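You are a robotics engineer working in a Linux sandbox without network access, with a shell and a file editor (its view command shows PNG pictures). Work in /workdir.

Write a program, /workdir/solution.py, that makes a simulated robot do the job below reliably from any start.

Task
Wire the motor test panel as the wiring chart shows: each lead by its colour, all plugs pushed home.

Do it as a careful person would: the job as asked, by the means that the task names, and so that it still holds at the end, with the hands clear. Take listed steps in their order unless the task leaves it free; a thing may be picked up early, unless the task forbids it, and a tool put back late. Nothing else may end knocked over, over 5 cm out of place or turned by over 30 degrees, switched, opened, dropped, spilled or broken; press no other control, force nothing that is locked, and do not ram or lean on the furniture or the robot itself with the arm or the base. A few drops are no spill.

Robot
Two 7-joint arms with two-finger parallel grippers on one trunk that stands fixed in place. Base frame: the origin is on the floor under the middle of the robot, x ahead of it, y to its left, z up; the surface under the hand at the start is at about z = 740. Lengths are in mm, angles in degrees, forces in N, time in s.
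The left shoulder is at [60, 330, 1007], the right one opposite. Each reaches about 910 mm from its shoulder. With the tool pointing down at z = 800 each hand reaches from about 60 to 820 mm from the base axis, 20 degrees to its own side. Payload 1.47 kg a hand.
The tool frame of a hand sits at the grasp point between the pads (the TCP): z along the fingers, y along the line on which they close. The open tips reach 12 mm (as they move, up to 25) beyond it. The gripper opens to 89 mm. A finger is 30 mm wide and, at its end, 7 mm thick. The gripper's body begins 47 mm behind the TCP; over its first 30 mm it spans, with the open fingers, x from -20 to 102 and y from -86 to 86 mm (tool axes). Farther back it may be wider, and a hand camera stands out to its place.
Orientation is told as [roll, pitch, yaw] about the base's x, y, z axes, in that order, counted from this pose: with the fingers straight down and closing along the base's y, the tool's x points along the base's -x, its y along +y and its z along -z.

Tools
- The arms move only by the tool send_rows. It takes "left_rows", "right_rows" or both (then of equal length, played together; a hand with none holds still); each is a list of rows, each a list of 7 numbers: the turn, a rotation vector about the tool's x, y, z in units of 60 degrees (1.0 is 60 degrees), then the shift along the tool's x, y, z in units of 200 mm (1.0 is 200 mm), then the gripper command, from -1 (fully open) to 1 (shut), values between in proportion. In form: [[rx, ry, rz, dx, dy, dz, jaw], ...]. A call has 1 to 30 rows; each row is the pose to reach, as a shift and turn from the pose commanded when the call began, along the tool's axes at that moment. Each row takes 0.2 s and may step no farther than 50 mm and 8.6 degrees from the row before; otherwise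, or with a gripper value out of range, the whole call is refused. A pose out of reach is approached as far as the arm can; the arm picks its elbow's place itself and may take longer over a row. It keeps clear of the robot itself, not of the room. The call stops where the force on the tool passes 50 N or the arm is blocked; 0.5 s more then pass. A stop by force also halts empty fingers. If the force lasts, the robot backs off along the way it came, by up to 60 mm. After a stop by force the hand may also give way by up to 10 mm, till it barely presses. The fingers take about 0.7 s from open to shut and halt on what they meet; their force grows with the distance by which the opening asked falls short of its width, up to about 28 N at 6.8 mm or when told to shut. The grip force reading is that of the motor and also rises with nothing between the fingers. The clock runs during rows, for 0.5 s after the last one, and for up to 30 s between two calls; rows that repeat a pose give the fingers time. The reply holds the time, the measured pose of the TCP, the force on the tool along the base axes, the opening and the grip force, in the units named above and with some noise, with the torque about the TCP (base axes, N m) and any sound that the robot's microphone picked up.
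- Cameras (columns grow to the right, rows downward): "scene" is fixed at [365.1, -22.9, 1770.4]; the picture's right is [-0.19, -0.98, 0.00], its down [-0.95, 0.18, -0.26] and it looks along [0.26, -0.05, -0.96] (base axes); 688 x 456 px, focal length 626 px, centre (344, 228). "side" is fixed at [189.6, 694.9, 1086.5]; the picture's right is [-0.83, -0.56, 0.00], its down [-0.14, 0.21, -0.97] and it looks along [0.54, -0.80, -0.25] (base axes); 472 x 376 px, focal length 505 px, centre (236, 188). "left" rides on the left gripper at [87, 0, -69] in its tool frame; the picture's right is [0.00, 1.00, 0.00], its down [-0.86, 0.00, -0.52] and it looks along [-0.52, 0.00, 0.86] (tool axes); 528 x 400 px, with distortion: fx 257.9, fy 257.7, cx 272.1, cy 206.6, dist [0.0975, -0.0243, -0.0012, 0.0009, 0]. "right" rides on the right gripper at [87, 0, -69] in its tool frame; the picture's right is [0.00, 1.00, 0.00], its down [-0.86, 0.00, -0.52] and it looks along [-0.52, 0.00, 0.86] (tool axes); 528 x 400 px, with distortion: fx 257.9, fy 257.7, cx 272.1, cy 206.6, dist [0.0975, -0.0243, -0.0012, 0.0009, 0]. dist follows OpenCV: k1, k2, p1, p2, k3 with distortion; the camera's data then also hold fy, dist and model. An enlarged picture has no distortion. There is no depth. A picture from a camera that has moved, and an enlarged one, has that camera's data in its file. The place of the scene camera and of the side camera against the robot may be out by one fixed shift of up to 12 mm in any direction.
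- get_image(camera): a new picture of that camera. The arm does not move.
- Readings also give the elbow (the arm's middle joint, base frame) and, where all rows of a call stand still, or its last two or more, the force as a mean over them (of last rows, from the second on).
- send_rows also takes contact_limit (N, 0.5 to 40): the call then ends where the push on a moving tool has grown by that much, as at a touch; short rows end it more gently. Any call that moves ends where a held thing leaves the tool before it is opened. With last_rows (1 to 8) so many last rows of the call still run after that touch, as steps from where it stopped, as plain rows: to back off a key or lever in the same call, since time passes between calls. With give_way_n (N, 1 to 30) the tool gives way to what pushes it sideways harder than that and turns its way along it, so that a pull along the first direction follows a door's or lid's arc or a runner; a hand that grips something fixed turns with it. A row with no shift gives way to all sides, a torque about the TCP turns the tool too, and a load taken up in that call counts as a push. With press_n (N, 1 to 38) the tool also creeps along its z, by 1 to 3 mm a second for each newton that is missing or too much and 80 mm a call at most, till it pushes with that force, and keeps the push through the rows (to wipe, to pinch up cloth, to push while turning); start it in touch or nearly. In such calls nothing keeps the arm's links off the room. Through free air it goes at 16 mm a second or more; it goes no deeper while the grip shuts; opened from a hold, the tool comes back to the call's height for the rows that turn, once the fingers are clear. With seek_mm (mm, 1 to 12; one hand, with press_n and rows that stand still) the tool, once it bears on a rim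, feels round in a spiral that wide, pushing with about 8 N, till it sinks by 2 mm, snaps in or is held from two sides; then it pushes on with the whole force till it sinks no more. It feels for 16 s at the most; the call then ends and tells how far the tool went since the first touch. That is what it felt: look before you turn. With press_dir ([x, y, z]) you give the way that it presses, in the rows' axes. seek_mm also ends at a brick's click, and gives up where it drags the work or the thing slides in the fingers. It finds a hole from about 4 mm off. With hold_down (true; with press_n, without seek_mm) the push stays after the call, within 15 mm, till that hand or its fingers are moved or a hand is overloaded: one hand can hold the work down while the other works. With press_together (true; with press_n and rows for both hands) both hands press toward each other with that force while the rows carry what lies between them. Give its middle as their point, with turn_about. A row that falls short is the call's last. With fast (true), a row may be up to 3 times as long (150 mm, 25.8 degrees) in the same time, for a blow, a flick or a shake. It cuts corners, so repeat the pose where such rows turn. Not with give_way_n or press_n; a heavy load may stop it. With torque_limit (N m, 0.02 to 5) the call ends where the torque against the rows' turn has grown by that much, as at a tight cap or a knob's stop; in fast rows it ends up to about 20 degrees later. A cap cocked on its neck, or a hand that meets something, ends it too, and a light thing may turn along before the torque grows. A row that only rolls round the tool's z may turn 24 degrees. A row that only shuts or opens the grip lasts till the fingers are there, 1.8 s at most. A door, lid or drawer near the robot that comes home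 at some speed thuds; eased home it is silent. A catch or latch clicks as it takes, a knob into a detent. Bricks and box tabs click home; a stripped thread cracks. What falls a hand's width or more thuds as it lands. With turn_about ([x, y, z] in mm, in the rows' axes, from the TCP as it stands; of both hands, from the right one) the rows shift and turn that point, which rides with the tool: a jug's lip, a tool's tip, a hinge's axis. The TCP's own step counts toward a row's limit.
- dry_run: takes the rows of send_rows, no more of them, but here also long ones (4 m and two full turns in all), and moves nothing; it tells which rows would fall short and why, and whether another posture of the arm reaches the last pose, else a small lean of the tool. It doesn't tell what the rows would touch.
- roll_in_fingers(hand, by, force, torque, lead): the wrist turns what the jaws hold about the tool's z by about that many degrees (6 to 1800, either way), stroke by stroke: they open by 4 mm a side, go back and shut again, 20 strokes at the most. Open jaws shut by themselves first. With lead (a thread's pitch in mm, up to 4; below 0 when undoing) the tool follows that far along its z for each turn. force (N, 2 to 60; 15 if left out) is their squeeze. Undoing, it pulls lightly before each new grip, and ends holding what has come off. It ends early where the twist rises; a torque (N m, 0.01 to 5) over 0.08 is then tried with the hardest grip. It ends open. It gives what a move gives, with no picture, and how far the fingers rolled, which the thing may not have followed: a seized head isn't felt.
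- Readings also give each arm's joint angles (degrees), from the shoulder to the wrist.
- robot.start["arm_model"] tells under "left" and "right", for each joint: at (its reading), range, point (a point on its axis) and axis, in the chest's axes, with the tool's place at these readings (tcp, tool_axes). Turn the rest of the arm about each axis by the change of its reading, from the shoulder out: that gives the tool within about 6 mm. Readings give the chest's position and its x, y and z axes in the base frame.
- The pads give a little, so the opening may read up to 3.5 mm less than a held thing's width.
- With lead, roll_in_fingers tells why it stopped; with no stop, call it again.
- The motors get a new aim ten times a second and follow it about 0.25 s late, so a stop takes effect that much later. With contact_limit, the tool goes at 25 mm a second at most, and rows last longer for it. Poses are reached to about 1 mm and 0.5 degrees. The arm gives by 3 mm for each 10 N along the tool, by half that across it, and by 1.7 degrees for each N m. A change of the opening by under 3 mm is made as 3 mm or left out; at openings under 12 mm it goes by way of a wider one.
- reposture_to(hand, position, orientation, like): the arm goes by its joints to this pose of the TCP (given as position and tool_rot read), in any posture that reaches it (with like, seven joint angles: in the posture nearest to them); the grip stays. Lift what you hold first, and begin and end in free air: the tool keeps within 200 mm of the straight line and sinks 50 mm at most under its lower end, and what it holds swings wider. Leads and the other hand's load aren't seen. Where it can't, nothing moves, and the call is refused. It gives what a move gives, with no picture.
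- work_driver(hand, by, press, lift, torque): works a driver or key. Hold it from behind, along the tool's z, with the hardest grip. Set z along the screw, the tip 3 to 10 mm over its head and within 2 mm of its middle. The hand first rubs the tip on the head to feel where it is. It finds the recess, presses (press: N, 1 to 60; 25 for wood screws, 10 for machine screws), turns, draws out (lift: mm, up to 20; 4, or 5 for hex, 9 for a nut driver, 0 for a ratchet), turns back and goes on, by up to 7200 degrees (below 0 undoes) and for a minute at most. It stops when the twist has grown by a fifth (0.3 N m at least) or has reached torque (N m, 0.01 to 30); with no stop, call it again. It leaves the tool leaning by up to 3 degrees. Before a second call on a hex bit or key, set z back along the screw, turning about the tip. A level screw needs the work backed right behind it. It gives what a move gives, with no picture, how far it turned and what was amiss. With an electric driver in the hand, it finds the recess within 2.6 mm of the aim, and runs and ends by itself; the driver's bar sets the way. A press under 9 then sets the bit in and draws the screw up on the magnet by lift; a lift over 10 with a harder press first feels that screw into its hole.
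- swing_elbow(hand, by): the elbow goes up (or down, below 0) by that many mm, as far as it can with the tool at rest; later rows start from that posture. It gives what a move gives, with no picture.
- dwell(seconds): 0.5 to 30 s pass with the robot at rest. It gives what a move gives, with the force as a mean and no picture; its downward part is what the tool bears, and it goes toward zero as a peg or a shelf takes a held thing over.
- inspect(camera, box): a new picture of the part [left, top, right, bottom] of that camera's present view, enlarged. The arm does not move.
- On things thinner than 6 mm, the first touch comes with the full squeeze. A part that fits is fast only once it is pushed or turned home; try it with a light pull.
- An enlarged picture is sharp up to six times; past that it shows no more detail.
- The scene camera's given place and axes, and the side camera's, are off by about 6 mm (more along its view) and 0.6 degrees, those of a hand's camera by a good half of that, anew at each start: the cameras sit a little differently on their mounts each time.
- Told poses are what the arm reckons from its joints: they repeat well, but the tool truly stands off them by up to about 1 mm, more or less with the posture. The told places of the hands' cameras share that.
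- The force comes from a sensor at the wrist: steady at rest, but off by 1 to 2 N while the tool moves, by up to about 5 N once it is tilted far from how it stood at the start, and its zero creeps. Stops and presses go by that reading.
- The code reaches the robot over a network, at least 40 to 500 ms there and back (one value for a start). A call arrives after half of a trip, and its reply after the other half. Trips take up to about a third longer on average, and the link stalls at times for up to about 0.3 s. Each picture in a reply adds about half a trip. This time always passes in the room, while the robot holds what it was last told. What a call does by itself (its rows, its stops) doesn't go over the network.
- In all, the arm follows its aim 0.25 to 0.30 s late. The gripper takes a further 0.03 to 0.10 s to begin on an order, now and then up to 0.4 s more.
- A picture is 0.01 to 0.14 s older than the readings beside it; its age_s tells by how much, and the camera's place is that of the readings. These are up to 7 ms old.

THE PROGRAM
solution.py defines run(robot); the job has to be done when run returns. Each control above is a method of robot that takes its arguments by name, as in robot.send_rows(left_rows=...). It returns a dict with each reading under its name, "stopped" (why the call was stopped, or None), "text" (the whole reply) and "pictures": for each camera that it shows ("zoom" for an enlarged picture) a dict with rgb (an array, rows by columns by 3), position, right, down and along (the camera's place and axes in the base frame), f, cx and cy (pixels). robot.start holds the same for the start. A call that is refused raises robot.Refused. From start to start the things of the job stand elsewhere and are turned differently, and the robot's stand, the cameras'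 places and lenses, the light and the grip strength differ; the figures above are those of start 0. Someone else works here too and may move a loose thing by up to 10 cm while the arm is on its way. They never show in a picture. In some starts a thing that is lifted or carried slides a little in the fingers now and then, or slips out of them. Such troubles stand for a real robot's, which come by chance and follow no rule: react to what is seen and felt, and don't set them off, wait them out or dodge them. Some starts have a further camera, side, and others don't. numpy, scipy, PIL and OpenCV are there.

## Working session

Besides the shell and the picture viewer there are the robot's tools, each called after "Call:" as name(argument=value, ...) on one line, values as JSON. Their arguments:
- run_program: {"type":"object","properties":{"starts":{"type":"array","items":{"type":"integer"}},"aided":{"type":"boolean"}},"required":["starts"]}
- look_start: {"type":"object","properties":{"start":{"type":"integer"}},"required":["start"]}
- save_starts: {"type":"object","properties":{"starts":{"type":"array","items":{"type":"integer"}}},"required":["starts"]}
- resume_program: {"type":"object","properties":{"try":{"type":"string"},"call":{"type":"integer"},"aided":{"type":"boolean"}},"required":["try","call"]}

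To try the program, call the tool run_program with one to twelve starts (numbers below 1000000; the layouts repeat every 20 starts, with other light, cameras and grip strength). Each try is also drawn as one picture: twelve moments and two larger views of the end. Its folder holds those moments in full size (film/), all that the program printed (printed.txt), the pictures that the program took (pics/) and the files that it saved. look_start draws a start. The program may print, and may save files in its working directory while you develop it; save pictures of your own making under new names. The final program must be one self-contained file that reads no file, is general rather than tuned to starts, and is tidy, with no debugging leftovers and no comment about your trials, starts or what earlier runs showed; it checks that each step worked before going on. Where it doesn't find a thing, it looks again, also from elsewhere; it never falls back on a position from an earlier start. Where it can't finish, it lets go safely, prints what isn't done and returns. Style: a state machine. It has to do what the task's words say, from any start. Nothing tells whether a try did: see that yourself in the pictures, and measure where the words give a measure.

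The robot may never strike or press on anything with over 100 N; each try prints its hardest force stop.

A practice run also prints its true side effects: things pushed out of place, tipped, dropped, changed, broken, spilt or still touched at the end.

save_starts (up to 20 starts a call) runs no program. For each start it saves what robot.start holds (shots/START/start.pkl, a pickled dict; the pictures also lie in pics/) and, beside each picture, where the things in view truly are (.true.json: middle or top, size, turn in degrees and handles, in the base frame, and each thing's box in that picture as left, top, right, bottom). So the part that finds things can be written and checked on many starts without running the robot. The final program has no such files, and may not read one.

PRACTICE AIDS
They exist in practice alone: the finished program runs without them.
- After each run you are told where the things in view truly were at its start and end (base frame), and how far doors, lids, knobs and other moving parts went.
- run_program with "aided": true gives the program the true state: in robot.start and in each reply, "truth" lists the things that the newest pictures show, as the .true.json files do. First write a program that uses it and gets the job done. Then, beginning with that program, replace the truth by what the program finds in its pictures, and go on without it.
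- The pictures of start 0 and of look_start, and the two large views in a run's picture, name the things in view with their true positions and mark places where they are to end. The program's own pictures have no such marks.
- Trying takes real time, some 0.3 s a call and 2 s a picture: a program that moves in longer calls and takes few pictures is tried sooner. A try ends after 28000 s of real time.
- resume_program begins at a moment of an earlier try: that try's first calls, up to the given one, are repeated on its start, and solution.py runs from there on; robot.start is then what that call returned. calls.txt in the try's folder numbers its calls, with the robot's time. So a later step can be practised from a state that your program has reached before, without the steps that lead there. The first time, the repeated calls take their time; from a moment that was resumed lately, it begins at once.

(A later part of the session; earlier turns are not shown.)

```bash
cd /workdir && cat src/a_head.py src/b_motion.py src/c_view.py
```

```text
"""Wire the motor test panel as its chart shows.

A state machine.  The hand cameras find the panel and the plugs.  A lying plug is taken with
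a leaning hand, so that it stands upright once the hand has swung over; a plug that can't be
taken like that is first laid out on the free bench.  Each plug is then felt into its socket
and pushed till it snaps home.  Lengths are in mm, forces in N, angles in degrees (joint
angles in radians).
"""
from dataclasses import dataclass, field
from enum import Enum, auto

import cv2
import numpy as np
from scipy.optimize import least_squares
from scipy.spatial.transform import Rotation

# The chart: each lead's two sockets.
WIRING = {
    "red": ("SUPPLY OUT", "FUSE IN"),
    "blue": ("METER IN", "LAMP OUT"),
    "black": ("SUPPLY IN", "MOTOR OUT"),
    "yellow": ("LAMP IN", "FUSE OUT"),
    "green": ("METER OUT", "MOTOR IN"),
}

# The panel, in its own frame: x to the back, y to the left, z = 0 on top of the sockets.
MODULES = {"LAMP": (71.5, 94.0), "SUPPLY": (71.5, 0.0), "METER": (71.5, -94.0),
           "MOTOR": (-28.5, 50.0), "FUSE": (-28.5, -50.0)}
SOCKETS = {f"{name} {pole}": np.array([x - 21.5, y + dy, 0.0])
           for name, (x, y) in MODULES.items() for pole, dy in (("IN", 21.0), ("OUT", -21.0))}
MODULE_HALF, COLLAR_R, COLLAR_H = 42.0, 7.0, 3.0
BOARD_X, BOARD_Y, BOARD_TOP, BENCH_TOP = (-86.0, 126.0), 148.0, -33.0, -45.0
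KNOBS = {"LAMP": (12.0, 24.0), "MOTOR": (4.0, 14.0), "FUSE": (10.0, 11.0)}  # radius, top

# The part of the bench that the arms keep to, in the panel's frame.
FRONT_EDGE, RIGHT_WALL, LEFT_CLUTTER = -340.0, -560.0, 410.0

# A lead; stations along a plug are counted from the tip of its pin.
PIN_END, MIDDLE, BODY_END, PLUG_END = 15.5, 29.5, 43.5, 53.5
PIN_R, BODY_R, CORD_R, CORD_LENGTH = 2.0, 6.0, 2.0, 350.0

# The hand, in the tool frame.
PAD_HALF, PAD_TIP, FULL_GAP = 16.0, 24.7, 88.8
CAMERA_AT = np.array([87.0, 0.0, -69.0])
CAMERA_TILT = 31.0

UP = np.array([0.0, 0.0, 1.0])
HAND_DOWN = np.diag([-1.0, 1.0, -1.0])


def unit(v):
    return v / np.linalg.norm(v, axis=-1, keepdims=True)


def level(heading):
    """The level unit vector with this heading."""
    a = np.radians(heading)
    return np.stack([np.cos(a), np.sin(a), np.zeros_like(a)], -1)


def heading_of(v):
    return float(np.degrees(np.arctan2(v[1], v[0])))


def wrap(angle):
    return (angle + 180.0) % 360.0 - 180.0


def tool_axes(heading, tilt):
    """Tool axes with the camera's side to this heading and the fingers tilted that way."""
    heading, tilt = np.broadcast_arrays(np.asarray(heading, float), np.radians(tilt))
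    out, sin, cos = level(heading), np.sin(tilt)[..., None], np.cos(tilt)[..., None]
    x, z = out * cos + UP * sin, out * sin - UP * cos
    return np.stack([x, np.cross(z, x), z], -1)


def turn(vector):
    """The rotation matrix of a rotation vector in degrees."""
    return Rotation.from_rotvec(vector, degrees=True).as_matrix()


def floats(values):
    return [float(v) for v in values]


class Panel:
    """Where the panel stands."""

    def __init__(self, x, y, z, yaw):
        self.pose = np.array([x, y, z, yaw], float)
        self.origin, self.axes = self.pose[:3], turn([0, 0, yaw])
        self.bench = z + BENCH_TOP

    def to_base(self, points):
        return np.asarray(points, float) @ self.axes.T + self.origin

    def to_own(self, points):
        return (points - self.origin) @ self.axes

    def socket(self, name):
        return self.to_base(SOCKETS[name])

    def top_at(self, point):
        """The height of the surface under a point, in the panel's frame."""
        x, y, _ = self.to_own(point)
        if any(max(abs(x - mx), abs(y - my)) < MODULE_HALF for mx, my in MODULES.values()):
            return -COLLAR_H
        return BOARD_TOP if BOARD_X[0] < x < BOARD_X[1] and abs(y) < BOARD_Y else BENCH_TOP


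# ---------------------------------------------------------------- arms and obstacles

class Chain:
    """The kinematics of one arm, for many postures at once."""

    def __init__(self, start, side):
        model = start["arm_model"][side]
        chest, origin = np.array(start["chest axes"]).T, np.array(start["chest position"])
        self.zero = np.radians(model["at"])
        self.low, self.high = np.radians(model["range"]).T
        self.points = np.array(model["point"]) @ chest.T + origin
        self.axes = unit(np.array(model["axis"]) @ chest.T)
        self.tcp = chest @ model["tcp"] + origin
        self.tool = Rotation.from_matrix(chest @ np.array(model["tool_axes"]).T).as_matrix()
        self.skew = np.array([np.cross(np.eye(3), axis) for axis in self.axes])

    def forward(self, q):
        """TCP, tool axes, joint places and joint axes of the postures q."""
        change = np.atleast_2d(q) - self.zero
        n = len(change)
        R, shift = np.tile(np.eye(3), (n, 1, 1)), np.zeros((n, 3))
        places, axes = np.empty((n, 7, 3)), np.empty((n, 7, 3))
        for j, K in enumerate(self.skew):
            places[:, j], axes[:, j] = R @ self.points[j] + shift, R @ self.axes[j]
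            angle = change[:, j, None, None]
            R = R @ (np.eye(3) + np.sin(angle) * K + (1 - np.cos(angle)) * (K @ K))
            shift = places[:, j] - R @ self.points[j]
        return R @ self.tcp + shift, R @ self.tool, places, axes

    def solve(self, p, R, q, rounds=40, ease=0.0):
        """Postures near q for the poses p, R, and which of them get there.

        With ease, the spare joint motion lifts the elbow and leaves the joints' ends."""
        q = np.array(np.atleast_2d(q), float)
        low, high = self.low + 0.1, self.high - 0.1
        for k in range(rounds + 1):
            tcp, tool, places, axes = self.forward(q)
            miss = np.hstack([(p - tcp) / 300,
                              Rotation.from_matrix(R @ tool.transpose(0, 2, 1)).as_rotvec()])
            if k == rounds:
                return q, np.linalg.norm(miss, axis=1) < 3e-3
            J = np.concatenate([np.cross(axes, tcp[:, None] - places) / 300, axes], 2)
            wish = np.zeros_like(q)
            if ease and k < rounds - 2:
                wish = np.maximum(0, low + 0.6 - q) - np.maximum(0, q - high + 0.6)
                lift = np.cross(axes[:, :3], places[:, 3:4] - places[:, :3])[:, :, 2] / 300
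                sag = np.clip((places[:, 0, 2] + 200 - places[:, 3, 2]) / 300, 0, 1)
                wish[:, :3] += lift * sag[:, None]
                wish *= ease
            rest = miss - np.einsum("nji,nj->ni", J, wish)
            gain = np.linalg.solve(J.transpose(0, 2, 1) @ J + 5e-4 * np.eye(6), rest[..., None])
            step = wish + (J @ gain)[..., 0]
            step *= np.minimum(1, 0.4 / (np.abs(step).max(1) + 1e-9))[:, None]
            q = np.clip(q + step, low, high)

    def strain(self, q):
        """How awkward postures are: joints near their ends, a low elbow, a stretched arm."""
        q = np.atleast_2d(q)
        places = self.forward(q)[2]
        room = np.degrees(np.minimum(q - self.low, self.high - q))
        reach = np.linalg.norm(places[:, 5] - places[:, 0], axis=1)
        return ((np.maximum(0, 28 - room) / 12) ** 2).sum(1) \
            + (np.maximum(0, places[:, 0, 2] + 140 - places[:, 3, 2]) / 90) ** 2 \
            + (np.maximum(0, reach - 620) / 15) ** 2

    def balls(self, places):
        """Balls that cover the arm between shoulder and wrist."""
        shoulder, elbow, wrist = places[:, 0:1], places[:, 3:4], places[:, 5:6]
        upper = shoulder + np.array([0.65, 1.0])[:, None] * (elbow - shoulder)
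        fore = elbow + np.array([0.25, 0.5, 0.75, 1.0])[:, None] * (wrist - elbow)
        return np.concatenate([upper, fore], 1), np.array([75.0, 70, 75, 75, 65, 58])


def finger_balls(gap):
    """Small balls along the rims of the finger tips: x, y, z and radius in the tool frame."""
    tip = PAD_TIP - 13.0 * (gap / FULL_GAP) ** 3
    rim = [(x, tip - 3.5) for x in (-12.5, -6, 0, 6, 12.5)]
    rim += [(x, tip - back) for x in (-12.5, 12.5) for back in (11, 20, 32)]
    balls = [(x, s * (gap / 2 + 3.5), z, 3.5) for x, z in rim for s in (-1, 1)]
    balls += [(0, s * (gap / 2 + 6.5), tip - back, 7.5) for back in (21, 34) for s in (-1, 1)]
    return np.array(balls)


def body_balls(gap):
    """Balls that cover the gripper's body, its linkage, its camera and the flange."""
    paired = [(0, gap / 2 + 14, -26, 15), (0, 47 + gap / 3, -58, 13), (0, 26, -70, 29),
              (0, 22, -105, 34), (0, 14, -140, 40), (-45, 9, -96, 17), (-45, 9, -117, 17)]
    single = [(93, 0, -86, 20), (70, 0, -105, 8), (50, 0, -118, 8),
              (0, 0, -180, 41), (0, 0, -220, 41), (0, 0, -255, 43)]
    return np.array([(x, s * y, z, r) for x, y, z, r in paired for s in (-1, 1)] + single, float)


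def box_distance(points, boxes):
    """The distance from points to the nearest of some boxes (low corner, high corner)."""
    best = np.full(points.shape[:-1], np.inf)
    for low, high in boxes:
        out = np.maximum(np.asarray(low) - points, points - np.asarray(high))
        inside = np.minimum(out.max(-1), 0)
        best = np.minimum(best, np.sqrt((np.maximum(out, 0) ** 2).sum(-1)) + inside)
    return best


class Room:
    """What the arms have to keep clear of."""

    def __init__(self, panel, filled=()):
        self.panel, self.filled = panel, list(filled)
        h = MODULE_HALF
        self.low = [((BOARD_X[0], -BOARD_Y, -99), (BOARD_X[1], BOARD_Y, BOARD_TOP))]
        self.low += [((x - h, y - h, -99), (x + h, y + h, -COLLAR_H)) for x, y in MODULES.values()]
        for name, (r, top) in KNOBS.items():
            x, y = MODULES[name]
            self.low.append(((x + 23 - r, y - r, -9), (x + 23 + r, y + r, top)))
        self.cords = []
        for name in self.filled:
            at = SOCKETS[name]
            self.low.append((at - [7, 7, 5], at + [7, 7, PLUG_END - PIN_END + 6]))
            self.cords.append((at - [35, 35, 0], at + [35, 35, 80]))
        self.tall = [((-2000, -2000, -999), (2000, RIGHT_WALL, 2000)),
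                     ((-150, LEFT_CLUTTER, -99), (40, 2000, BENCH_TOP + 45)),
                     ((-200, LEFT_CLUTTER + 140, -99), (40, 2000, BENCH_TOP + 260)),
                     ((40, LEFT_CLUTTER + 20, -99), (2000, 2000, BENCH_TOP + 340))]

    def distance(self, points):
        """From points in the base frame to everything solid but the bench top."""
        own = self.panel.to_own(points)
        x, y, z = own[..., 0], own[..., 1], own[..., 2] - BENCH_TOP
        chart = np.maximum.reduce([0.906 * (BOARD_X[1] - x) + 0.423 * z, z - 290,
                                   -270 - y, y - 370])
        best = np.minimum(chart, box_distance(own, self.tall))
        near = (z < 190) & (np.abs(x) < 230) & (np.abs(y) < 260)
        best[near] = np.minimum(best[near], box_distance(own[near], self.low))
        return best

    def ball_room(self, p, R, balls, bench=True):
        """The least clearance of balls that ride with tools at the poses p, R."""
        points = p[:, None] + balls[:, :3] @ R.transpose(0, 2, 1)
        gaps = self.distance(points)
        if bench:
            gaps = np.minimum(gaps, points[..., 2] - self.panel.bench)
        return (gaps - balls[:, 3]).min(1)

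    def among_cords(self, p, R, balls):
        """How deep such balls reach in among the cords that arch over the plugs."""
        if not self.cords:
            return np.zeros(len(p))
        points = self.panel.to_own(p[:, None] + balls[:, :3] @ R.transpose(0, 2, 1))
        return np.maximum(0, balls[:, 3] - box_distance(points, self.cords)).max(1)


class Arm:
    """One arm of the robot: its readings, its moves and the planning of its postures."""

    def __init__(self, link, side):
        self.link, self.side = link, side
        self.sign = 1 if side == "left" else -1
        self.chain = Chain(link.last, side)
        self.random = np.random.default_rng(1)
        self.jaw, self.other = -1.0, None
        self.mount = np.zeros(6)  # how the camera sits off its told place: shift, turn

    # Readings

    def read(self, name):
        return np.array(self.link.last[f"{self.side}_{name}"], float)

    @property
    def pose(self):
        rot = Rotation.from_euler("xyz", self.read("tool_rot"), degrees=True).as_matrix()
        return self.read("position"), rot @ HAND_DOWN

    @property
    def joints(self):
        return np.radians(self.read("joint angles"))

    @property
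    def gap(self):
        return float(self.read("finger_gap"))

    @property
    def force(self):
        steady = f"{self.side}_mean force" in self.link.last
        return self.read("mean force" if steady else "ft_force")

    # Moves

    def shift(self, by, spin=(0, 0, 0), step=25.0, rest=2, **options):
        """Move the commanded pose by a shift and a turn (base axes); True if not stopped."""
        R = self.pose[1]
        by, spin = R.T @ np.asarray(by, float), R.T @ np.asarray(spin, float)
        n = int(np.ceil(max(np.linalg.norm(by) / step, np.linalg.norm(spin) / 6, 1)))
        n = min(n, 30 - rest)
        rows = [floats([*spin * k / n / 60, *by * k / n / 200, self.jaw]) for k in range(1, n + 1)]
        reply = self.link.call("send_rows", **{f"{self.side}_rows": rows + rows[-1:] * rest},
                               **options)
        return not reply["stopped"]

    def move(self, p, R=None, **options):
        """Go straight to a pose; True if not stopped."""
        here, axes = self.pose
        spin = np.zeros(3) if R is None else \
            Rotation.from_matrix(R @ axes.T).as_rotvec(degrees=True)
        return self.shift(p - here, spin, **options)

    def trace(self, places, axes, **options):
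        """Go through some poses in one call; True if not stopped."""
        here, start = self.pose
        rows, p, R = [], here, start
        for goal, goal_axes in zip(places, axes):
            spin = Rotation.from_matrix(goal_axes @ R.T).as_rotvec(degrees=True)
            n = int(np.ceil(max(np.linalg.norm(goal - p) / 40, np.linalg.norm(spin) / 8, 1)))
            for share in np.arange(1, n + 1) / n:
                turned = Rotation.from_matrix(start.T @ turn(spin * share) @ R)
                rows.append(floats([*turned.as_rotvec(degrees=True) / 60,
                                    *(p + (goal - p) * share - here) @ start / 200, self.jaw]))
            p, R = goal, goal_axes
        reply = self.link.call("send_rows", **{f"{self.side}_rows": rows[:30]}, **options)
        return not reply["stopped"]

    def set_gap(self, gap):
        self.jaw = float(np.clip(1 - 2 * gap / FULL_GAP, -1, 1))
        self.shift(np.zeros(3), rest=1)

    def repose(self, q, p=None, R=None):
        """Go by the joints to the posture q (to the pose p, R, if given)."""
        if p is None:
            p, R = (part[0] for part in self.chain.forward(q)[:2])
        angles = Rotation.from_matrix(R @ HAND_DOWN).as_euler("xyz", degrees=True)
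        try:
            reply = self.link.call("reposture_to", hand=self.side, position=floats(p),
                                   orientation=floats(angles), like=floats(np.degrees(q)))
        except self.link.robot.Refused:
            return False
        return not reply["stopped"] and np.linalg.norm(self.pose[0] - p) < 10

    # Planning

    def all_balls(self, q, gap):
        """Balls over the whole arm and hand in the postures q: their places and radii."""
        p, R, places, _ = self.chain.forward(q)
        hand = np.vstack([body_balls(gap), [(0, s * (gap / 2 + 6), 4, 24) for s in (-1, 1)]])
        links, radii = self.chain.balls(places)
        return (np.concatenate([links, p[:, None] + hand[:, :3] @ R.transpose(0, 2, 1)], 1),
                np.concatenate([radii, hand[:, 3]]))

    def arm_room(self, room, q, alone=False):
        """Clearance of the arm from the room, and of arm and hand from the rest of the robot.

        With alone, the other arm is taken to have made way."""
        points, radii = self.all_balls(q, 40.0)
        links = points[:, :6]
        gaps = np.minimum(room.distance(links), links[..., 2] - room.panel.bench) - radii[:6]
        solid, solid_radii = [], []
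        if not alone:
            theirs, their_radii = self.other.all_balls(self.other.joints, self.other.gap)
            solid, solid_radii = list(theirs[0, ::2]), list(their_radii[::2] + 15)
        for arm in (self, self.other):
            solid += [arm.chain.points[0] - [0, 0, down] for down in (0, 110, 220)]
            solid_radii += [75.0] * 3
        apart = np.linalg.norm(points[:, 2::2, None] - np.array(solid), axis=-1) \
            - radii[2::2, None] - np.array(solid_radii)
        return np.minimum(gaps.min(1), apart.min((1, 2)) - 15)

    def postures(self, room, p, R, seeds=40, alone=False):
        """Free postures for the poses p, R: which pose each is for, the posture, its cost."""
        p, R = np.reshape(p, (-1, 3)), np.reshape(R, (-1, 3, 3))
        which = np.repeat(np.arange(len(p)), seeds)
        q = self.random.uniform(self.chain.low, self.chain.high, (len(which), 7))
        near = np.arange(len(q)) % 3 == 0
        q[near] = self.joints + self.random.normal(0, 0.4, (near.sum(), 7))
        q[::seeds] = self.joints
        q, _ = self.chain.solve(p[which], R[which], q, 22)
        q, reached = self.chain.solve(p[which], R[which], q, 14, ease=0.3)
        which, q = which[reached], q[reached]
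        if not len(q):
            return which, q, np.zeros(0)
        clear = self.arm_room(room, q, alone)
        cost = self.chain.strain(q) + (np.maximum(0, 70 - clear) / 30) ** 2
        return which[clear > 20], q[clear > 20], cost[clear > 20]

    def way_costs(self, room, starts, ends):
        """The costs of going straight by the joints; infinite where that isn't free."""
        starts, ends = np.broadcast_arrays(np.atleast_2d(starts), np.atleast_2d(ends))
        n = int(np.clip(np.abs(ends - starts).max() / 0.12, 6, 30))
        q = starts[:, None] + np.linspace(0, 1, n)[:, None] * (ends - starts)[:, None]
        q = q.reshape(-1, 7)
        p, R = self.chain.forward(q)[:2]
        hand = np.vstack([body_balls(self.gap), finger_balls(self.gap)[::3]])
        clear = np.minimum(room.ball_room(p, R, hand), self.arm_room(room, q) + 20).reshape(-1, n)
        needed = np.minimum(40, np.minimum(clear[:, 0], clear[:, -1]) - 4)
        cords = room.among_cords(p, R, hand + [0, 0, 0, 25]).reshape(-1, n).max(1)
        cost = np.abs(ends - starts).max(1) * 0.6 + np.linalg.norm(ends - starts, axis=1) * 0.3
        return np.where(clear.min(1) >= needed, cost + cords / 8, np.inf)

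    def route(self, room, goals, costs):
        """The best of some goal postures (its index) and the postures on the way there."""
        here = self.joints
        order = np.argsort(costs + 0.6 * np.abs(goals - here).max(1))[:14]
        total = costs[order] + self.way_costs(room, here, goals[order])
        least = (costs[order] + 1.2 * np.abs(goals[order] - here).max(1)).min()
        if total.min() < least + 1.5:
            return order[total.argmin()], [goals[order[total.argmin()]]]
        best, answer = total.min(), (order[total.argmin()], [goals[order[total.argmin()]]])
        for k in order[:4]:
            share = self.random.uniform(0.15, 0.85, (60, 1))
            via = here + share * (goals[k] - here) + self.random.normal(0, 0.45, (60, 7))
            via = np.clip(via, self.chain.low + 0.15, self.chain.high - 0.15)
            via = via[self.chain.forward(via)[0][:, 2] > room.panel.bench + 180]
            via = via[self.arm_room(room, via) > 25][:20] if len(via) else via
            if len(via):
                cost = costs[k] + 0.5 + self.way_costs(room, here, via) \
                    + self.way_costs(room, via, goals[k])
                if cost.min() < best:
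                    best, answer = cost.min(), (k, [via[cost.argmin()], goals[k]])
        return answer if np.isfinite(best) else (None, [])

    def follow(self, way, p=None, R=None):
        """Go through postures, in pieces short enough to stay on the planned way."""
        for k, goal in enumerate(way):
            start = self.joints
            pieces = max(1, int(np.ceil(np.abs(goal - start).max() / 1.7)))
            for piece in range(1, pieces + 1):
                last = piece == pieces and k == len(way) - 1
                q = start + (goal - start) * piece / pieces
                if not (self.repose(q, p, R) if last else self.repose(q)):
                    return False
        return True

    def go(self, room, p, R, extra=0.0):
        """Take the empty hand to the best of some poses; False if none can be reached."""
        p, R = np.reshape(p, (-1, 3)), np.reshape(R, (-1, 3, 3))
        extra = np.broadcast_to(extra, len(p))
        hand = np.vstack([body_balls(self.gap), finger_balls(self.gap)])
        free = np.flatnonzero(room.ball_room(p, R, hand) > 25)
        for _ in range(3 if len(free) else 0):
            which, q, cost = self.postures(room, p[free], R[free], max(12, 120 // len(free)))
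            if not len(q):
                return False
            k, way = self.route(room, q, cost + extra[free[which]])
            if way and self.follow(way, p[free[which[k]]], R[free[which[k]]]):
                return True
        return False

    def park(self, room):
        """Stand high up on the own side, out of the other arm's way."""
        spot = self.chain.points[0] + [250, self.sign * 30, 50]
        if np.linalg.norm(self.pose[0] - spot) < 5:
            return True
        headings = self.sign * np.array([0.0, 45, 90, 135, -45, -90])
        return self.go(room, np.tile(spot, (6, 1)), tool_axes(headings, 0))

    def look_at(self, room, target, distance, headings=range(0, 360, 30), slants=(0,)):
        """Aim the camera at a point from that far; slant is the view's angle to the vertical."""
        options = np.array([(h, s) for s in slants for h in headings], float)
        R = tool_axes(options[:, 0], CAMERA_TILT - options[:, 1])
        along = R @ [-np.sin(np.radians(CAMERA_TILT)), 0, np.cos(np.radians(CAMERA_TILT))]
        p = target - along * distance - R @ CAMERA_AT
        return self.go(room, p, R, np.abs(options[:, 1] - slants[0]) / 12)


class Link:
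    """The calls to the robot, and its latest readings."""

    def __init__(self, robot):
        self.robot, self.last, self.heard = robot, robot.start, ""

    def call(self, name, **arguments):
        self.last = getattr(self.robot, name)(**arguments)
        self.heard += "".join(line for line in self.last["text"].splitlines()
                              if line.startswith("heard"))
        return self.last


# ---------------------------------------------------------------- cameras

class View:
    """A picture with its camera's place."""

    def __init__(self, picture, mount=None):
        self.rgb = picture.get("rgb")
        self.told_place = np.array(picture["position"], float)
        self.told_axes = np.column_stack([picture[k] for k in ("right", "down", "along")])
        self.focal = np.array([picture["f"], picture.get("fy", picture["f"])])
        self.centre = np.array([picture["cx"], picture["cy"]]) - 0.5
        self.radial = picture["dist"][:2] if "dist" in picture else (0.0, 0.0)
        self.remount(np.zeros(6) if mount is None else mount)

    def remount(self, mount):
        self.place = self.told_place + self.told_axes @ mount[:3]
        self.axes = self.told_axes @ turn(mount[3:])

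    def project(self, points):
        own = (np.asarray(points, float) - self.place) @ self.axes
        flat = own[..., :2] / np.maximum(own[..., 2:], 1.0)
        r2 = np.minimum((flat ** 2).sum(-1, keepdims=True), 2.5)
        return flat * (1 + self.radial[0] * r2 + self.radial[1] * r2 ** 2) * self.focal + self.centre

    def sees(self, points, border=0):
        uv = self.project(points)
        return ((uv >= border) & (uv <= np.array(self.rgb.shape[1::-1]) - 1 - border)).all(-1)

    def sample(self, image, points):
        """An image of this view at some points (an array of rows by columns by 3)."""
        uv = np.clip(self.project(points), -9, 9999).astype(np.float32)
        return cv2.remap(image, uv[..., 0], uv[..., 1], cv2.INTER_LINEAR)


def plane_grid(centre, half, step):
    """Level points about a centre; the rows go along x and the columns along y."""
    xs, ys = (np.arange(-h, h + step / 2, step) for h in np.broadcast_to(half, 2))
    return centre + np.stack(np.broadcast_arrays(xs[:, None], ys[None], 0.0), -1)


class Eye:
    """The camera on a hand."""

    def __init__(self, arm):
        self.arm, self.link = arm, arm.link
        picture = self.link.robot.get_image(camera=arm.side)["pictures"][arm.side]
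        self.size = np.array(picture["rgb"].shape[1::-1], float)
        self.lens = View(picture)
        p, R = arm.pose
        self.offset, self.attitude = R.T @ (self.lens.told_place - p), R.T @ self.lens.told_axes

    def crop(self, low, high):
        box = [int(round(v)) for v in (*low, *high)]
        reply = self.link.robot.inspect(camera=self.arm.side, box=box)
        view = View(reply["pictures"]["zoom"], self.arm.mount)
        view.side = self.arm.side
        return view

    def shoot(self, points, zoom=6.0):
        """An enlarged picture that holds these points."""
        p, R = self.arm.pose
        self.lens.told_place, self.lens.told_axes = p + R @ self.offset, R @ self.attitude
        self.lens.remount(self.arm.mount)
        uv = np.clip(self.lens.project(np.reshape(points, (-1, 3))), 0, self.size)
        half = self.size * np.clip((np.ptp(uv, axis=0) / self.size).max(), 1 / zoom, 1) / 2
        middle = np.clip((uv.min(0) + uv.max(0)) / 2, half, self.size - half)
        return self.crop(middle - half, middle + half)

    def overview(self):
        """The whole view at twice the sharpness, pieced together from its quarters."""
        quarter, size = self.size * 0.54, (2 * self.size).astype(int)
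        focal, centre = 2.08 * self.lens.focal[0], 2 * self.lens.centre
        canvas = np.zeros((size[1], size[0], 3), np.uint8)
        for corner in ((0, 0), (1, 0), (0, 1), (1, 1)):
            low = (self.size - quarter) * corner
            view = self.crop(low, low + quarter)
            scale = focal / view.focal[0]
            warp = np.column_stack([np.eye(2) * scale, centre - scale * view.centre])
            cv2.warpAffine(view.rgb, warp, canvas.shape[1::-1], canvas,
                           borderMode=cv2.BORDER_TRANSPARENT)
        view.rgb, view.focal, view.centre = canvas, np.full(2, focal), centre
        return view
```

```bash
cd /workdir && cat src/d_panel.py src/e_survey.py src/f_plugs.py
```

```text
def panel_pattern(step, yaw):
    """Two kernels that answer to the panel's white faces and to its red collars."""
    own = plane_grid(np.zeros(3), (160, 180), step) @ turn([0, 0, yaw])
    edge = np.min([np.abs(own[..., :2] - at).max(-1) for at in MODULES.values()], 0)
    red = np.min([np.linalg.norm(own - at, axis=-1)
                  for name, at in SOCKETS.items() if name.endswith("OUT")], 0)

    def kernel(inside, around):
        return (inside / inside.sum() - around / around.sum()).astype(np.float32)

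    return (kernel(edge < MODULE_HALF - 3, (edge > MODULE_HALF) & (edge < MODULE_HALF + 9)),
            kernel(red < COLLAR_R, (red > COLLAR_R + 3) & (red < COLLAR_R + 9)))


def find_panel(views, bench=740.0):
    """Roughly where the panel stands, from the best of some views, and how well it matched."""
    step, z = 3.0, bench - BENCH_TOP
    grid = plane_grid(np.array([570.0, 0.0, z - COLLAR_H]), (390, 540), step)
    maps = []
    for view in views:
        rgb = view.sample(cv2.GaussianBlur(view.rgb, (0, 0), 0.7), grid).astype(np.float32) + 8
        white = np.minimum(rgb.min(-1) / np.percentile(view.rgb.min(-1), 98), 1)
        red = np.clip(np.log(rgb[..., 0] / rgb[..., 1:].max(-1)) / 0.5 - 0.3, 0, 1)
        maps.append((white.astype(np.float32), red))
    best, pose = 0.0, None
    for yaw in np.arange(-30.0, 31.0, 3.0):
        kernels = panel_pattern(step, yaw)
        for pair in maps:
            faces, collars = (np.maximum(cv2.filter2D(m, -1, k, borderType=cv2.BORDER_CONSTANT), 0)
                              for m, k in zip(pair, kernels))
            score = np.sqrt(faces * collars)
            at = np.unravel_index(score.argmax(), score.shape)
            if score[at] > best:
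                best, pose = float(score[at]), (*grid[at][:2], z, yaw)
    return (Panel(*pose) if pose else None), best


def collar_outline(view, green, at):
    """The middle of the collar near a point, from its outline on the white face, or None."""
    rays = level(np.arange(0.0, 360.0, 12.0))
    slant = (at - view.place)[:2] / (view.place[2] - at[2])
    radius = COLLAR_R + np.abs(rays[:, :2] @ slant) * COLLAR_H / 2
    across = np.linspace(-2.4, 2.4, 25)
    basis = np.column_stack([rays[:, :2], np.ones(len(rays))])
    for _ in range(4):
        points = at + rays[:, None] * (radius[:, None] + across)[..., None]
        if not view.sees(points, 1).all():
            return None
        shade = view.sample(green, points)
        dark, light = np.median(shade[:, :3]), np.median(shade[:, -3:])
        if light < 1.35 * dark + 10:
            return None
        inside = np.clip(((light + dark) / 2 - shade) / (0.4 * (light - dark)) + 0.5, 0, 1)
        edge = inside.mean(1) * 5.0 - 2.5
        good = np.abs(edge - np.median(edge)) < 2.5
        for limit in (0.8, 0.45):
            fit = np.linalg.lstsq(basis[good], edge[good], rcond=None)[0]
            good = np.abs(edge - basis @ fit) < limit
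            if good.sum() < 8:
                return None
        at = at + [fit[0], fit[1], 0]
    return at if good.mean() > 0.8 and abs(fit[2]) < 1.0 else None


def find_collars(view, panel, names, reach):
    """The pixels of those sockets' collars that a view shows within reach of their places."""
    step = 1.0
    middles = {name: panel.socket(name) - UP * COLLAR_H / 2 for name in names}
    middles = {name: at for name, at in middles.items() if view.sees(at)}
    green = view.rgb[..., 1].astype(np.float32)
    r = np.linalg.norm(plane_grid(np.zeros(3), 11, step), axis=-1)
    disc, ring = (r > 3) & (r < COLLAR_R - 0.5), (r > COLLAR_R + 1) & (r < 11)
    kernel = (ring / ring.sum() - disc / disc.sum()).astype(np.float32)
    answers = {}
    for name, at in middles.items():
        patch = np.log(view.sample(green, plane_grid(at, reach + 11, step)) + 15)
        answers[name] = np.clip(cv2.filter2D(patch, -1, kernel)[11:-11, 11:-11], 0, 1.2)
    if not answers:
        return {}
    shifts = plane_grid(np.zeros(3), reach, step)
    common = shifts.reshape(-1, 3)[sum(answers.values()).argmax()]
    near = np.linalg.norm(shifts - common, axis=-1) < 6
    found = {}
    for name, answer in answers.items():
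        at = collar_outline(view, green, middles[name] + shifts[near][answer[near].argmax()])
        if at is not None:
            found[name] = view.project(at)
    return found


def adjust(panel, sightings):
    """Fit the panel's pose and the hand cameras' mounts to the collars seen in many views.

    Gives the panel, the mounts and the typical misfit in mm."""
    sides = ("left", "right")
    spread = np.concatenate([[30, 30, 10, 5], np.tile([3, 3, 3, 0.4, 0.4, 0.4], 2)])
    first = np.concatenate([panel.pose, np.zeros(12)])

    def misfits(x):
        guess, errors = Panel(*x[:4]), []
        for view, found in sightings:
            view.remount(x[4:].reshape(2, 6)[sides.index(view.side)])
            at = np.array([guess.socket(name) for name in found]) - UP * COLLAR_H / 2
            scale = np.linalg.norm(at - view.place, axis=1, keepdims=True) / view.focal
            errors.append(((view.project(at) - list(found.values())) * scale).ravel())
        return np.concatenate(errors)

    x = least_squares(lambda x: np.concatenate([misfits(x) / 0.7, (x - first) / spread]),
                      first, loss="soft_l1", f_scale=2.0, x_scale=spread).x
    return Panel(*x[:4]), dict(zip(sides, x[4:].reshape(2, 6))), np.median(np.abs(misfits(x)))


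def sight_socket(view, panel, name, empty):
    """Where a socket is as this view has it, from the empty sockets' collars; and how many."""
    found = find_collars(view, panel, empty, 7)
    socket, spread = panel.socket(name), np.array([1.5, 1.5, 1.2, 0.3, 0.3, 0.3])
    if not found:
        return socket, 0
    arms = np.array([panel.socket(other) for other in found]) - UP * COLLAR_H / 2 - socket
    scale = np.linalg.norm(socket + arms - view.place, axis=1, keepdims=True) / view.focal

    def misfits(x):
        seen = view.project(socket + x[:3] + arms @ turn(x[3:]).T) - list(found.values())
        return np.concatenate([(seen * scale).ravel() / 0.12, x / spread])

    x = least_squares(misfits, np.zeros(6), loss="soft_l1", f_scale=1.5, x_scale=spread).x
    return socket + x[:3], len(found)


# ---------------------------------------------------------------- finding plugs

@dataclass
class Plug:
    """Where a plug is: the tip of its pin, and the way that the pin points."""
    colour: str
    tip: np.ndarray
    axis: np.ndarray
    score: float = 0.0
    views: list = field(default_factory=list)

    def at(self, station):
        return self.tip - np.multiply.outer(station, self.axis)

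    @property
    def middle(self):
        return self.at(MIDDLE)

    def surround(self, margin):
        """Points all round the plug, for framing a picture."""
        return (self.at([0, PLUG_END])[:, None] + margin * np.vstack([np.eye(3), -np.eye(3)]))


def ramp(x, low, high):
    return np.clip((x - low) / (high - low), 0, 1)


def likeness(rgb, colour):
    """How much each pixel looks like a lead's colour, or like brass."""
    light = np.log(rgb.astype(np.float32) + 8)
    u, v = light[..., 0] - light[..., 1], light[..., 2] - light[..., 1]
    if colour == "red":
        return ramp(u + 0.3 * v, 0.2, 0.6)
    if colour == "green":
        return ramp(np.minimum(-u, -v), 0.1, 0.4)
    if colour == "blue":
        return ramp((v - u) / 2, 0.12, 0.34)
    golden = ramp(np.abs(u - 0.12), 0.45, 0.25)
    if colour == "yellow":
        return ramp(-v, 0.35, 0.85) * golden
    if colour == "brass":
        return ramp(-v, 0.1, 0.65) * golden * (1 - 0.6 * ramp(-v, 0.85, 1.1))
    grey = ramp(np.hypot(u, v), 0.4, 0.2)
    lightness = light.max(-1)
    return (5.6 - grey * lightness - (1 - grey) * np.maximum(lightness, 4.9)) / 0.55


def plug_match(body, brass, spots, headings, step):
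    """How well level plugs with their middles at some pixels of two plan views fit them."""
    ahead = level(headings)[None, :, None, :2] / step
    left = level(headings + 90)[None, :, None, :2] / step

    def read(image, station, side):
        at = spots[:, None, None] + (MIDDLE - station.reshape(-1, 1)) * ahead \
            + side.reshape(-1, 1) * left
        at = at.reshape(len(spots), -1, 2).astype(np.float32)
        values = cv2.remap(image, at[..., 1], at[..., 0], cv2.INTER_LINEAR,
                           borderMode=cv2.BORDER_REPLICATE)
        return values.reshape(len(spots), len(headings), -1)

    def mean(image, stations, sides):
        return read(image, *np.meshgrid(stations, sides)).mean(-1)

    def beside(image, stations, side):
        one, other = mean(image, stations, [side]), mean(image, stations, [-side])
        return 0.7 * np.maximum(one, other) + 0.3 * np.minimum(one, other)

    along, pin_along, arc = [18, 24, 30, 35, 41], [2.5, 6, 9, 12.5], np.linspace(-1.6, 1.6, 9)
    inside = np.minimum(mean(body, along[:3], [-4, 0, 4]), mean(body, along[2:], [-4, 0, 4]))
    pin = mean(brass, pin_along, [0])
    marks = [inside - beside(body, along, 10), inside - beside(body, [9, 12], 5),
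             mean(body, [46, 49, 52], [-1.5, 1.5]) - beside(body, [49, 53], 7.5),
             pin - beside(brass, pin_along[:3], 4.5),
             pin - 0.85 * read(brass, -6 * np.cos(arc), 6 * np.sin(arc)).max(-1)]
    return np.prod(np.clip(marks, 0, 0.9), axis=0) ** 0.2


def spot_plugs(view, colour, height, count=5):
    """The likeliest places of level plugs of a colour at that height in a view."""
    step = 1.25
    reach = (view.place[2] - height) / -view.axes[2, 2]
    grid = plane_grid(view.place + view.axes[:, 2] * reach, 420, step)
    seen = view.sees(grid)
    body, brass = (view.sample(likeness(view.rgb, name), grid) for name in (colour, "brass"))
    thick = cv2.erode(cv2.GaussianBlur(body, (0, 0), 1), np.ones((3, 3)))
    thick -= cv2.morphologyEx(thick, cv2.MORPH_OPEN, np.ones((17, 17)))
    thin = cv2.morphologyEx(brass, cv2.MORPH_TOPHAT, np.ones((7, 7)))
    promise = np.clip(thick, 0, 0.6) * np.clip(cv2.dilate(thin, np.ones((37, 37))), 0, 0.4) * seen
    promise[::2, ::2] = promise[1::2, 1::2] = 0
    spots = np.column_stack(np.unravel_index(np.argsort(-promise, axis=None)[:2500], seen.shape))
    headings = np.arange(0.0, 360.0, 6.0)
    match = plug_match(body, brass, spots, headings, step)
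    places, best, plugs = grid[tuple(spots.T)], match.max(1), []
    while len(plugs) < count and best.max() > 0.15:
        k = best.argmax()
        axis = level(headings[match[k].argmax()])
        plugs.append(Plug(colour, places[k] + axis * MIDDLE, axis, float(best[k]), [view]))
        best[np.linalg.norm(places - places[k], axis=1) < 11] = 0
    return plugs


def plug_outline():
    """Points of a plug's outline: station, offset, bulge, outward normal (two), part, weight."""
    rows = []
    for side in (-1, 1):
        rows += [(s, side * PIN_R, 0, 0, side, 0, 1.0) for s in np.linspace(2.5, 10.5, 5)]
        rows += [(s, side * 6.2, 0, 0, side, 1, 0.7) for s in np.linspace(17.5, 41.5, 7)]
        rows += [(s, side * (4.4 - 0.14 * (s - BODY_END)), 0, 0, side, 3, 0.4) for s in (49, 52)]
        rows += [(PIN_END, side * y, np.sqrt(6.2 ** 2 - y * y), 1, 0, 2, 1.3) for y in (3, 4, 5)]
        rows += [(BODY_END, side * y, -np.sqrt(6.2 ** 2 - y * y), -1, 0, 3, 1.0)
                 for y in (4.9, 5.4)]
        rows += [(0, side * y, np.sqrt(1.2 ** 2 - y * y), 1, 0, 0, 1.6) for y in (0.2, 0.7)]
    return np.array(rows, float)


OUTLINE = plug_outline()


def outline_points(view, tips, axes):
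    """For many poses of a plug: its outline as a view shows it, and the outward normals."""
    station, offset, bulge, forward, sideways = OUTLINE[:, :5].T[..., None]
    core = tips[:, None] - station * axes[:, None]
    sight = unit(view.place - core)
    facing = (sight * axes[:, None]).sum(-1, keepdims=True)
    ahead = unit(axes[:, None] - facing * sight)
    across = np.cross(ahead, sight)
    return (core + offset * across + bulge * np.abs(facing) * ahead,
            forward * ahead + sideways * across)


def fit_plug(guess, views, shifts, turns, rounds=11):
    """The pose near a guess whose outline best matches some views.

    shifts and turns are the uncertainties of the guess: vectors in mm and in degrees."""
    shifts, turns = np.reshape(shifts, (-1, 3)), np.radians(np.reshape(turns, (-1, 3)))
    part, weight = OUTLINE[:, 5], OUTLINE[:, 6] / OUTLINE[:, 6].sum()
    images = [cv2.GaussianBlur(np.dstack([likeness(view.rgb, "brass"),
                                          likeness(view.rgb, guess.colour),
                                          np.sqrt(view.rgb.mean(-1, dtype=np.float32)) / 2.5]),
                               (0, 0), 0.9) for view in views]

    def poses(x):
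        axes = unit(guess.axis + np.cross(x[:, len(shifts):] @ turns, guess.axis))
        return guess.at(24.0) + x[:, :len(shifts)] @ shifts + 24 * axes, axes

    def contrasts(x, bands):
        total = 0.0
        for view, image in zip(views, images):
            points, normals = outline_points(view, *poses(x))
            for band in bands:
                inward = np.where(part == 0, min(band, 1.3), band)[:, None]
                step = view.sample(image, points - inward * normals) \
                    - view.sample(image, points + band * normals)
                colour = np.clip(np.where(part == 0, step[..., 0], step[..., 1]), -0.2, 1)
                total = total + np.tanh(1.3 * colour + 0.4 * np.abs(step[..., 2]) * (band < 0.6))
        return total / len(views) / len(bands)

    random, size = np.random.default_rng(0), len(shifts) + len(turns)
    mean, spread = np.zeros(size), np.eye(size)
    for k in range(rounds):
        band = 2.2 * (0.2 / 2.2) ** (k / (rounds - 1))
        x = random.multivariate_normal(mean, spread, 900 if k == 0 else 260)
        score = contrasts(x, (band, 2 * band) if k > 2 else (band,)) @ weight \
            - 0.004 * (x ** 2).sum(1)
        elite = x[np.argsort(-score)[:26]]
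        spread = 0.75 * np.cov(elite.T) * 1.3 + 0.25 * spread * (k > 0)
        mean = elite.mean(0)
    match = contrasts(mean[None], (1.0,))[0]
    pin, body = match[part == 0].mean(), match[(part == 1) | (part == 2)].mean()
    tip, axis = poses(mean[None])
    return Plug(guess.colour, tip[0], axis[0], float(np.sqrt(max(pin, 0) * max(body, 0))), views)


def fit_lying(guess, views, slack=2.5, lean=3.0, rise=1.5):
    """Fit a plug that lies about where guessed, free to be higher or lower in the first view."""
    sight = unit(guess.middle - views[0].place)
    return fit_plug(guess, views, [[slack, 0, 0], [0, slack, 0], sight * rise / -sight[2]],
                    [UP * 6, unit(np.cross(guess.axis, UP)) * lean])


def rest_on_panel(plug, panel):
    """A plug spotted at the bench's level, moved along the line of sight onto what bears it."""
    eye = plug.views[0].place
    for top in (-COLLAR_H, BOARD_TOP):
        middle = eye + (plug.middle - eye) * (panel.origin[2] + top + BODY_R - eye[2]) \
            / (plug.middle[2] - eye[2])
        if panel.top_at(middle) >= top:
            return Plug(plug.colour, middle + MIDDLE * plug.axis, plug.axis, plug.score, plug.views)
    return plug


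def clutter_map(views):
    """A function that tells how much lies on the bench at some points, from 0 to 1."""
    images = []
    for view in views:
        light = np.log(cv2.GaussianBlur(view.rgb, (0, 0), 1.2).astype(np.float32) + 8)
        bench = np.log(cv2.medianBlur(view.rgb, 41).astype(np.float32) + 8)
        tint = np.ptp(light - np.median(light[::9, ::9], axis=(0, 1)), axis=-1)
        marks = np.maximum(ramp(tint, 0.15, 0.3), ramp(np.abs(light - bench).max(-1), 0.15, 0.3))
        images.append(cv2.dilate(marks, np.ones((17, 17))))

    def clutter(points):
        seen = [np.where(view.sees(points, 12), view.sample(image, points), np.nan)
                for view, image in zip(views, images)]
        return np.nan_to_num(np.fmin.reduce(seen), nan=0.3)

    return clutter
```

```bash
cd /workdir && cat src/g_plan.py
```

```text
# ---------------------------------------------------------------- planning

LEAN_GAP, HELD_GAP, RELEASE_GAP = 26.0, 12.0, 23.0
LIFT, HOVER = 45.0, 26.0


@dataclass
class Hold:
    """How a plug sits in the hand: the tip of its pin and its axis, in the tool frame."""
    tip: np.ndarray
    axis: np.ndarray

    @classmethod
    def of(cls, plug, p, R):
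        return cls((plug.tip - p) @ R, plug.axis @ R)

    def plug(self, colour, p, R):
        return Plug(colour, p + R @ self.tip, R @ self.axis)

    def balls(self):
        stations = np.array([3.0, 20, 38, 52])[:, None]
        return np.column_stack([self.tip - stations * self.axis, [3, 7, 7, 5]])

    def upright(self, headings):
        """Tool axes that stand the plug on its pin, with the camera to these headings."""
        R = tool_axes(headings, -np.degrees(np.arctan2(self.axis[0], self.axis[2])))
        return Rotation.from_rotvec(np.cross(R @ self.axis, -UP)).as_matrix() @ R


@dataclass
class Grasp:
    """A way to take a plug: leaning by an angle to its axis, or from above (90) at a station."""
    angle: float
    station: float = MIDDLE
    flipped: bool = False
    gap: float = LEAN_GAP
    cost: float = 0.0

    @property
    def leaning(self):
        return self.angle < 90

    def pose(self, plug):
        side = unit(np.cross(UP, plug.axis))
        frame = np.column_stack([plug.axis, side, np.cross(plug.axis, side)])
        R = frame @ tool_axes(180 * self.flipped, 90 - self.angle)
        if not self.leaning:
            return plug.at(self.station) - 1.6 * frame[:, 2] - R[:, 2] * PAD_TIP, R
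        station = PIN_END + 1.8 + 2 * PAD_HALF * np.sin(np.radians(self.angle))
        return plug.at(station) - 5.2 * frame[:, 2] - R @ [-PAD_HALF, 0, PAD_TIP], R

    def fits(self, room, plug):
        """Whether the open hand has room there and on its way down."""
        p, R = self.pose(plug)
        p, R = p + np.outer([0, 15, LIFT], UP), np.tile(R, (3, 1, 1))
        return room.ball_room(p, R, finger_balls(self.gap), bench=False).min() > 0.7 \
            and room.ball_room(p, R, body_balls(self.gap)).min() > 5


@dataclass
class Way:
    """A planned carry: the tool's poses and the arm's postures along it."""
    places: np.ndarray
    axes: np.ndarray
    postures: np.ndarray
    cost: float


@dataclass
class Plan:
    """Which arm takes a plug and how; with a place if it is only to be laid out there."""
    arm: Arm
    grasp: Grasp
    way: Way
    place: Plug = None


def ease(s, start, end):
    x = ramp(s, start, end)
    return 0.5 * x + 0.5 * x * x * (3 - 2 * x)


def carry_paths(hold, p0, R0, ends, end_axes, extras):
    """Candidate carries to some poses: their tool places, tool axes and costs."""
    s = np.linspace(0, 1, 21)
    rear = hold.tip - PLUG_END * hold.axis
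    first, places, axes, costs = p0 + R0 @ rear, [], [], []
    timings = [((0, 1), (0, 1), 0.0), ((0, 0.6), (0.3, 1), 0.2), ((0.3, 1), (0, 0.65), 0.3)]
    for p1, R1, extra in zip(ends, end_axes, extras):
        last = p1 + R1 @ rear
        least = wrap(heading_of(R1[:, 1]) - heading_of(R0[:, 1]))
        for swing in [least] + [least - 360 * np.sign(least)] * (abs(least) > 110):
            tilt = Rotation.from_matrix(turn(-swing * UP) @ R1 @ R0.T).as_rotvec(degrees=True)
            for turning, going, slow in timings:
                share = ease(s, *turning)[:, None]
                R = turn(share * swing * UP) @ turn(share * tilt) @ R0
                for raised in (0.0, 45.0, 85.0):
                    going_to = going[1] - 0.12 * (raised > 0)
                    at = first + ease(s, going[0], going_to)[:, None] * (last - first)
                    at[:, 2] = first[2] + ease(s, 0, 0.35) * (last[2] + raised - first[2]) \
                        - raised * ease(s, 0.8, 1)
                    places.append(at - R @ rear)
                    axes.append(R)
                    costs.append(extra + slow + raised / 60 + abs(swing) / 300)
    return np.array(places), np.array(axes), np.array(costs)


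def best_carry(arm, room, hold, p0, R0, starts, start_costs, ends, end_axes, extras):
    """The best carry from any of some postures to any of some poses, or None."""
    if not len(ends) or not len(starts):
        return None
    places, axes, costs = carry_paths(hold, p0, R0, ends, end_axes, extras)
    balls = np.vstack([body_balls(HELD_GAP), finger_balls(HELD_GAP)[::5], hold.balls()])
    p, R = places[:, 2::2].reshape(-1, 3), axes[:, 2::2].reshape(-1, 3, 3)
    clear = room.ball_room(p, R, balls).reshape(len(places), -1).min(1)
    cords = room.among_cords(p, R, balls).reshape(len(places), -1)
    costs = costs + (cords[:, :-1].max(1) + cords.mean(1)) / 18 + np.maximum(0, 20 - clear) / 10
    free = np.flatnonzero(clear > 8)
    free = free[np.argsort(costs[free])[:600 // len(starts)]]
    path, start = (a.ravel() for a in np.meshgrid(free, np.arange(len(starts))))
    cost, track = costs[path] + start_costs[start], starts[start][:, None]
    for k in range(1, places.shape[1]):
        if not len(path):
            return None
        q, reached = arm.chain.solve(places[path, k], axes[path, k], track[:, -1], 5, ease=0.12)
        jump = np.abs(q - track[:, -1]).max(1)
        keep = reached & (jump < 0.55)
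        cost = cost + 0.04 * arm.chain.strain(q) + 0.6 * jump ** 2
        path, cost, track = path[keep], cost[keep], np.concatenate([track, q[:, None]], 1)[keep]
    if not len(path):
        return None
    cost = cost + 0.5 * arm.chain.strain(track[:, -1])
    for k in np.argsort(cost)[:40]:
        if arm.arm_room(room, track[k, ::2], alone=True).min() > 15:
            return Way(places[path[k]], axes[path[k]], track[k], float(cost[k]))
    return None


def insertion_poses(room, hold, socket):
    """Hand poses over a socket from which a held plug can be pushed home, and their costs."""
    R = hold.upright(np.arange(0.0, 360.0, 15.0))
    home = room.panel.socket(socket) - UP * PIN_END - R @ hold.tip
    body, fingers = body_balls(RELEASE_GAP), finger_balls(RELEASE_GAP)
    clear = np.minimum(room.ball_room(home, R, body), room.ball_room(home - 70 * R[..., 2], R, body))
    snug = room.ball_room(home, R, fingers)
    costs = np.maximum(0, 25 - clear) / 12 + np.maximum(0, 4 - snug) / 4 \
        + room.among_cords(home, R, body) / 15
    good = (clear > 6) & (snug > 0.5)
    return (home + UP * (PIN_END + HOVER))[good], R[good], costs[good]


def in_reach(arm, p, R):
    """A quick test of poses: whether the wrist would be within the arm's span."""
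    tcp, tool, places, _ = arm.chain.forward(arm.chain.zero)
    wrist = p + R @ ((places[0, 5] - tcp[0]) @ tool[0])
    span = np.linalg.norm(wrist - places[0, 0], axis=-1)
    return (span < 640) & (span > 200)


def grasp_postures(arm, room, p, R):
    """A few different postures from which the hand can go down to a grasp, and their costs."""
    _, q, cost = arm.postures(room, p + UP * LIFT, R, alone=True)
    if not len(q):
        return q, cost
    down, reached = arm.chain.solve(p, R, q, 5)
    cost = 0.5 * (cost + arm.chain.strain(down)) + 0.1 * np.abs(q - arm.joints).max(1)
    chosen = []
    for k in np.argsort(cost):
        if reached[k] and len(chosen) < 3 and all(np.abs(q[k] - q[c]).max() > 1 for c in chosen):
            chosen.append(k)
    return q[chosen], cost[chosen]


def plan_grasp(arm, room, plug, grasp, goals):
    """The best carry after that grasp; goals gives the end poses and their costs for a hold."""
    p, R = grasp.pose(plug)
    if not in_reach(arm, p, R):
        return None
    hold = Hold.of(plug, p, R)
    ends, end_axes, extras = goals(hold)
    near = in_reach(arm, ends, end_axes)
    if not near.any():
        return None
    starts, costs = grasp_postures(arm, room, p, R)
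    way = best_carry(arm, room, hold, p + UP * LIFT, R, starts, costs + grasp.cost,
                     ends[near], end_axes[near], extras[near])
    return way and Plan(arm, grasp, way)


def cheapest(plans):
    return min((plan for plan in plans if plan), key=lambda plan: plan.way.cost, default=None)


def plan_insertion(arms, room, plug, socket):
    """A plan that takes a lying plug straight to its socket, or None."""
    best = None
    for grasp in (Grasp(35), Grasp(30, cost=0.8), Grasp(42, cost=1.2), Grasp(35, gap=20, cost=1.5)):
        if (best is None or best.way.cost > grasp.cost + 3) and grasp.fits(room, plug):
            best = cheapest([best] + [
                plan_grasp(arm, room, plug, grasp,
                           lambda hold: insertion_poses(room, hold, socket)) for arm in arms])
    return best


def laying_places(arms, room, plug, anchor, clutter):
    """Places on the bench from which a plug could be taken leaning, the handiest first."""
    panel = room.panel
    spots = [(x, y) for x in range(-290, 100, 35) for y in range(-385, 386, 35)
             if x < BOARD_X[0] - 50 or abs(y) > BOARD_Y + 50]
    headings = np.arange(0.0, 360.0, 30.0)
    middle = np.repeat(panel.to_base([(x, y, BENCH_TOP + BODY_R) for x, y in spots]),
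                       len(headings), axis=0)
    axis = level(np.tile(headings, len(spots)))
    p, R = Grasp(35).pose(Plug("", np.array([MIDDLE, 0, 0]), level(0.0)))
    spin = turn(np.outer(np.tile(headings, len(spots)), UP))
    p, R = middle + spin @ p, spin @ R
    good = np.any([in_reach(arm, p - 25 * R[..., 2], R) for arm in arms], axis=0)
    rear = middle - axis * (PLUG_END - MIDDLE)
    if anchor is not None:
        good &= np.linalg.norm((rear - anchor)[:, :2], axis=1) < CORD_LENGTH - 95
    good[good] = (room.ball_room(p[good], R[good], body_balls(LEAN_GAP), bench=False) > 22) \
        & (room.distance(middle[good]) > 48)
    middle, axis, rear = middle[good], axis[good], rear[good]
    source = plug.at(PLUG_END + 60) if anchor is None else anchor
    along, across = (a.reshape(-1, 1) for a in np.meshgrid(np.arange(-60, 41, 10), [-24, -12, 0, 12, 24]))
    ground = middle[:, None] + along * axis[:, None] + across * np.cross(UP, axis)[:, None]
    moved = np.linalg.norm(middle - plug.middle, axis=1)
    costs = moved / 130 + 9 * clutter(ground).mean(1) \
        + 1.2 * (1 - (unit(rear - source) * axis).sum(1)) \
        + np.maximum(0, np.linalg.norm(middle - panel.origin, axis=1) - 230) / 90 \
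        + np.maximum(0, 330 - middle[:, 0]) / 40 + 3 * (moved < 25)
    order = np.argsort(costs)
    return [(Plug(plug.colour, middle[k] + MIDDLE * axis[k], axis[k]), costs[k]) for k in order]


def laying_pose(grasp, hold, place):
    """The hand's pose that lays a held plug level at a place."""
    R = grasp.pose(place)[1]
    R = Rotation.from_rotvec(np.cross(R @ hold.axis, place.axis)).as_matrix() @ R
    return place.tip - R @ hold.tip, R


def laying_goals(grasp, place):
    """Where a carry to a place ends: behind it and above it, so that the cord trails."""
    def goals(hold):
        p, R = laying_pose(grasp, hold, place)
        return (p - 45 * place.axis + UP * LIFT)[None], R[None], np.zeros(1)
    return goals


def plan_laying(arms, room, plug, socket, anchor, clutter, grasps):
    """A plan that lays a plug where it can be taken to its socket from, or None."""
    grasps = [grasp for grasp in grasps if grasp.fits(room, plug)]
    best, tried, good = None, [], 0
    for place, cost in laying_places(arms, room, plug, anchor, clutter) if grasps else []:
        if any(place.axis @ other.axis > 0.99 and np.linalg.norm(place.tip - other.tip) < 75
               for other in tried):
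            continue
        tried.append(place)
        onward = cheapest(plan_grasp(arm, room, place, Grasp(35),
                                     lambda hold: insertion_poses(room, hold, socket))
                          for arm in arms)
        plan = onward and cheapest(plan_grasp(arm, room, plug, grasp, laying_goals(grasp, place))
                                   for arm in arms for grasp in grasps[:2])
        if plan:
            plan.place, plan.way.cost = place, cost + onward.way.cost + 0.5 * plan.way.cost
            best, good = cheapest([best, plan]), good + 1
        if good >= 3 or (best and onward and onward.way.cost < 2.5) or len(tried) > 30:
            break
    return best
```

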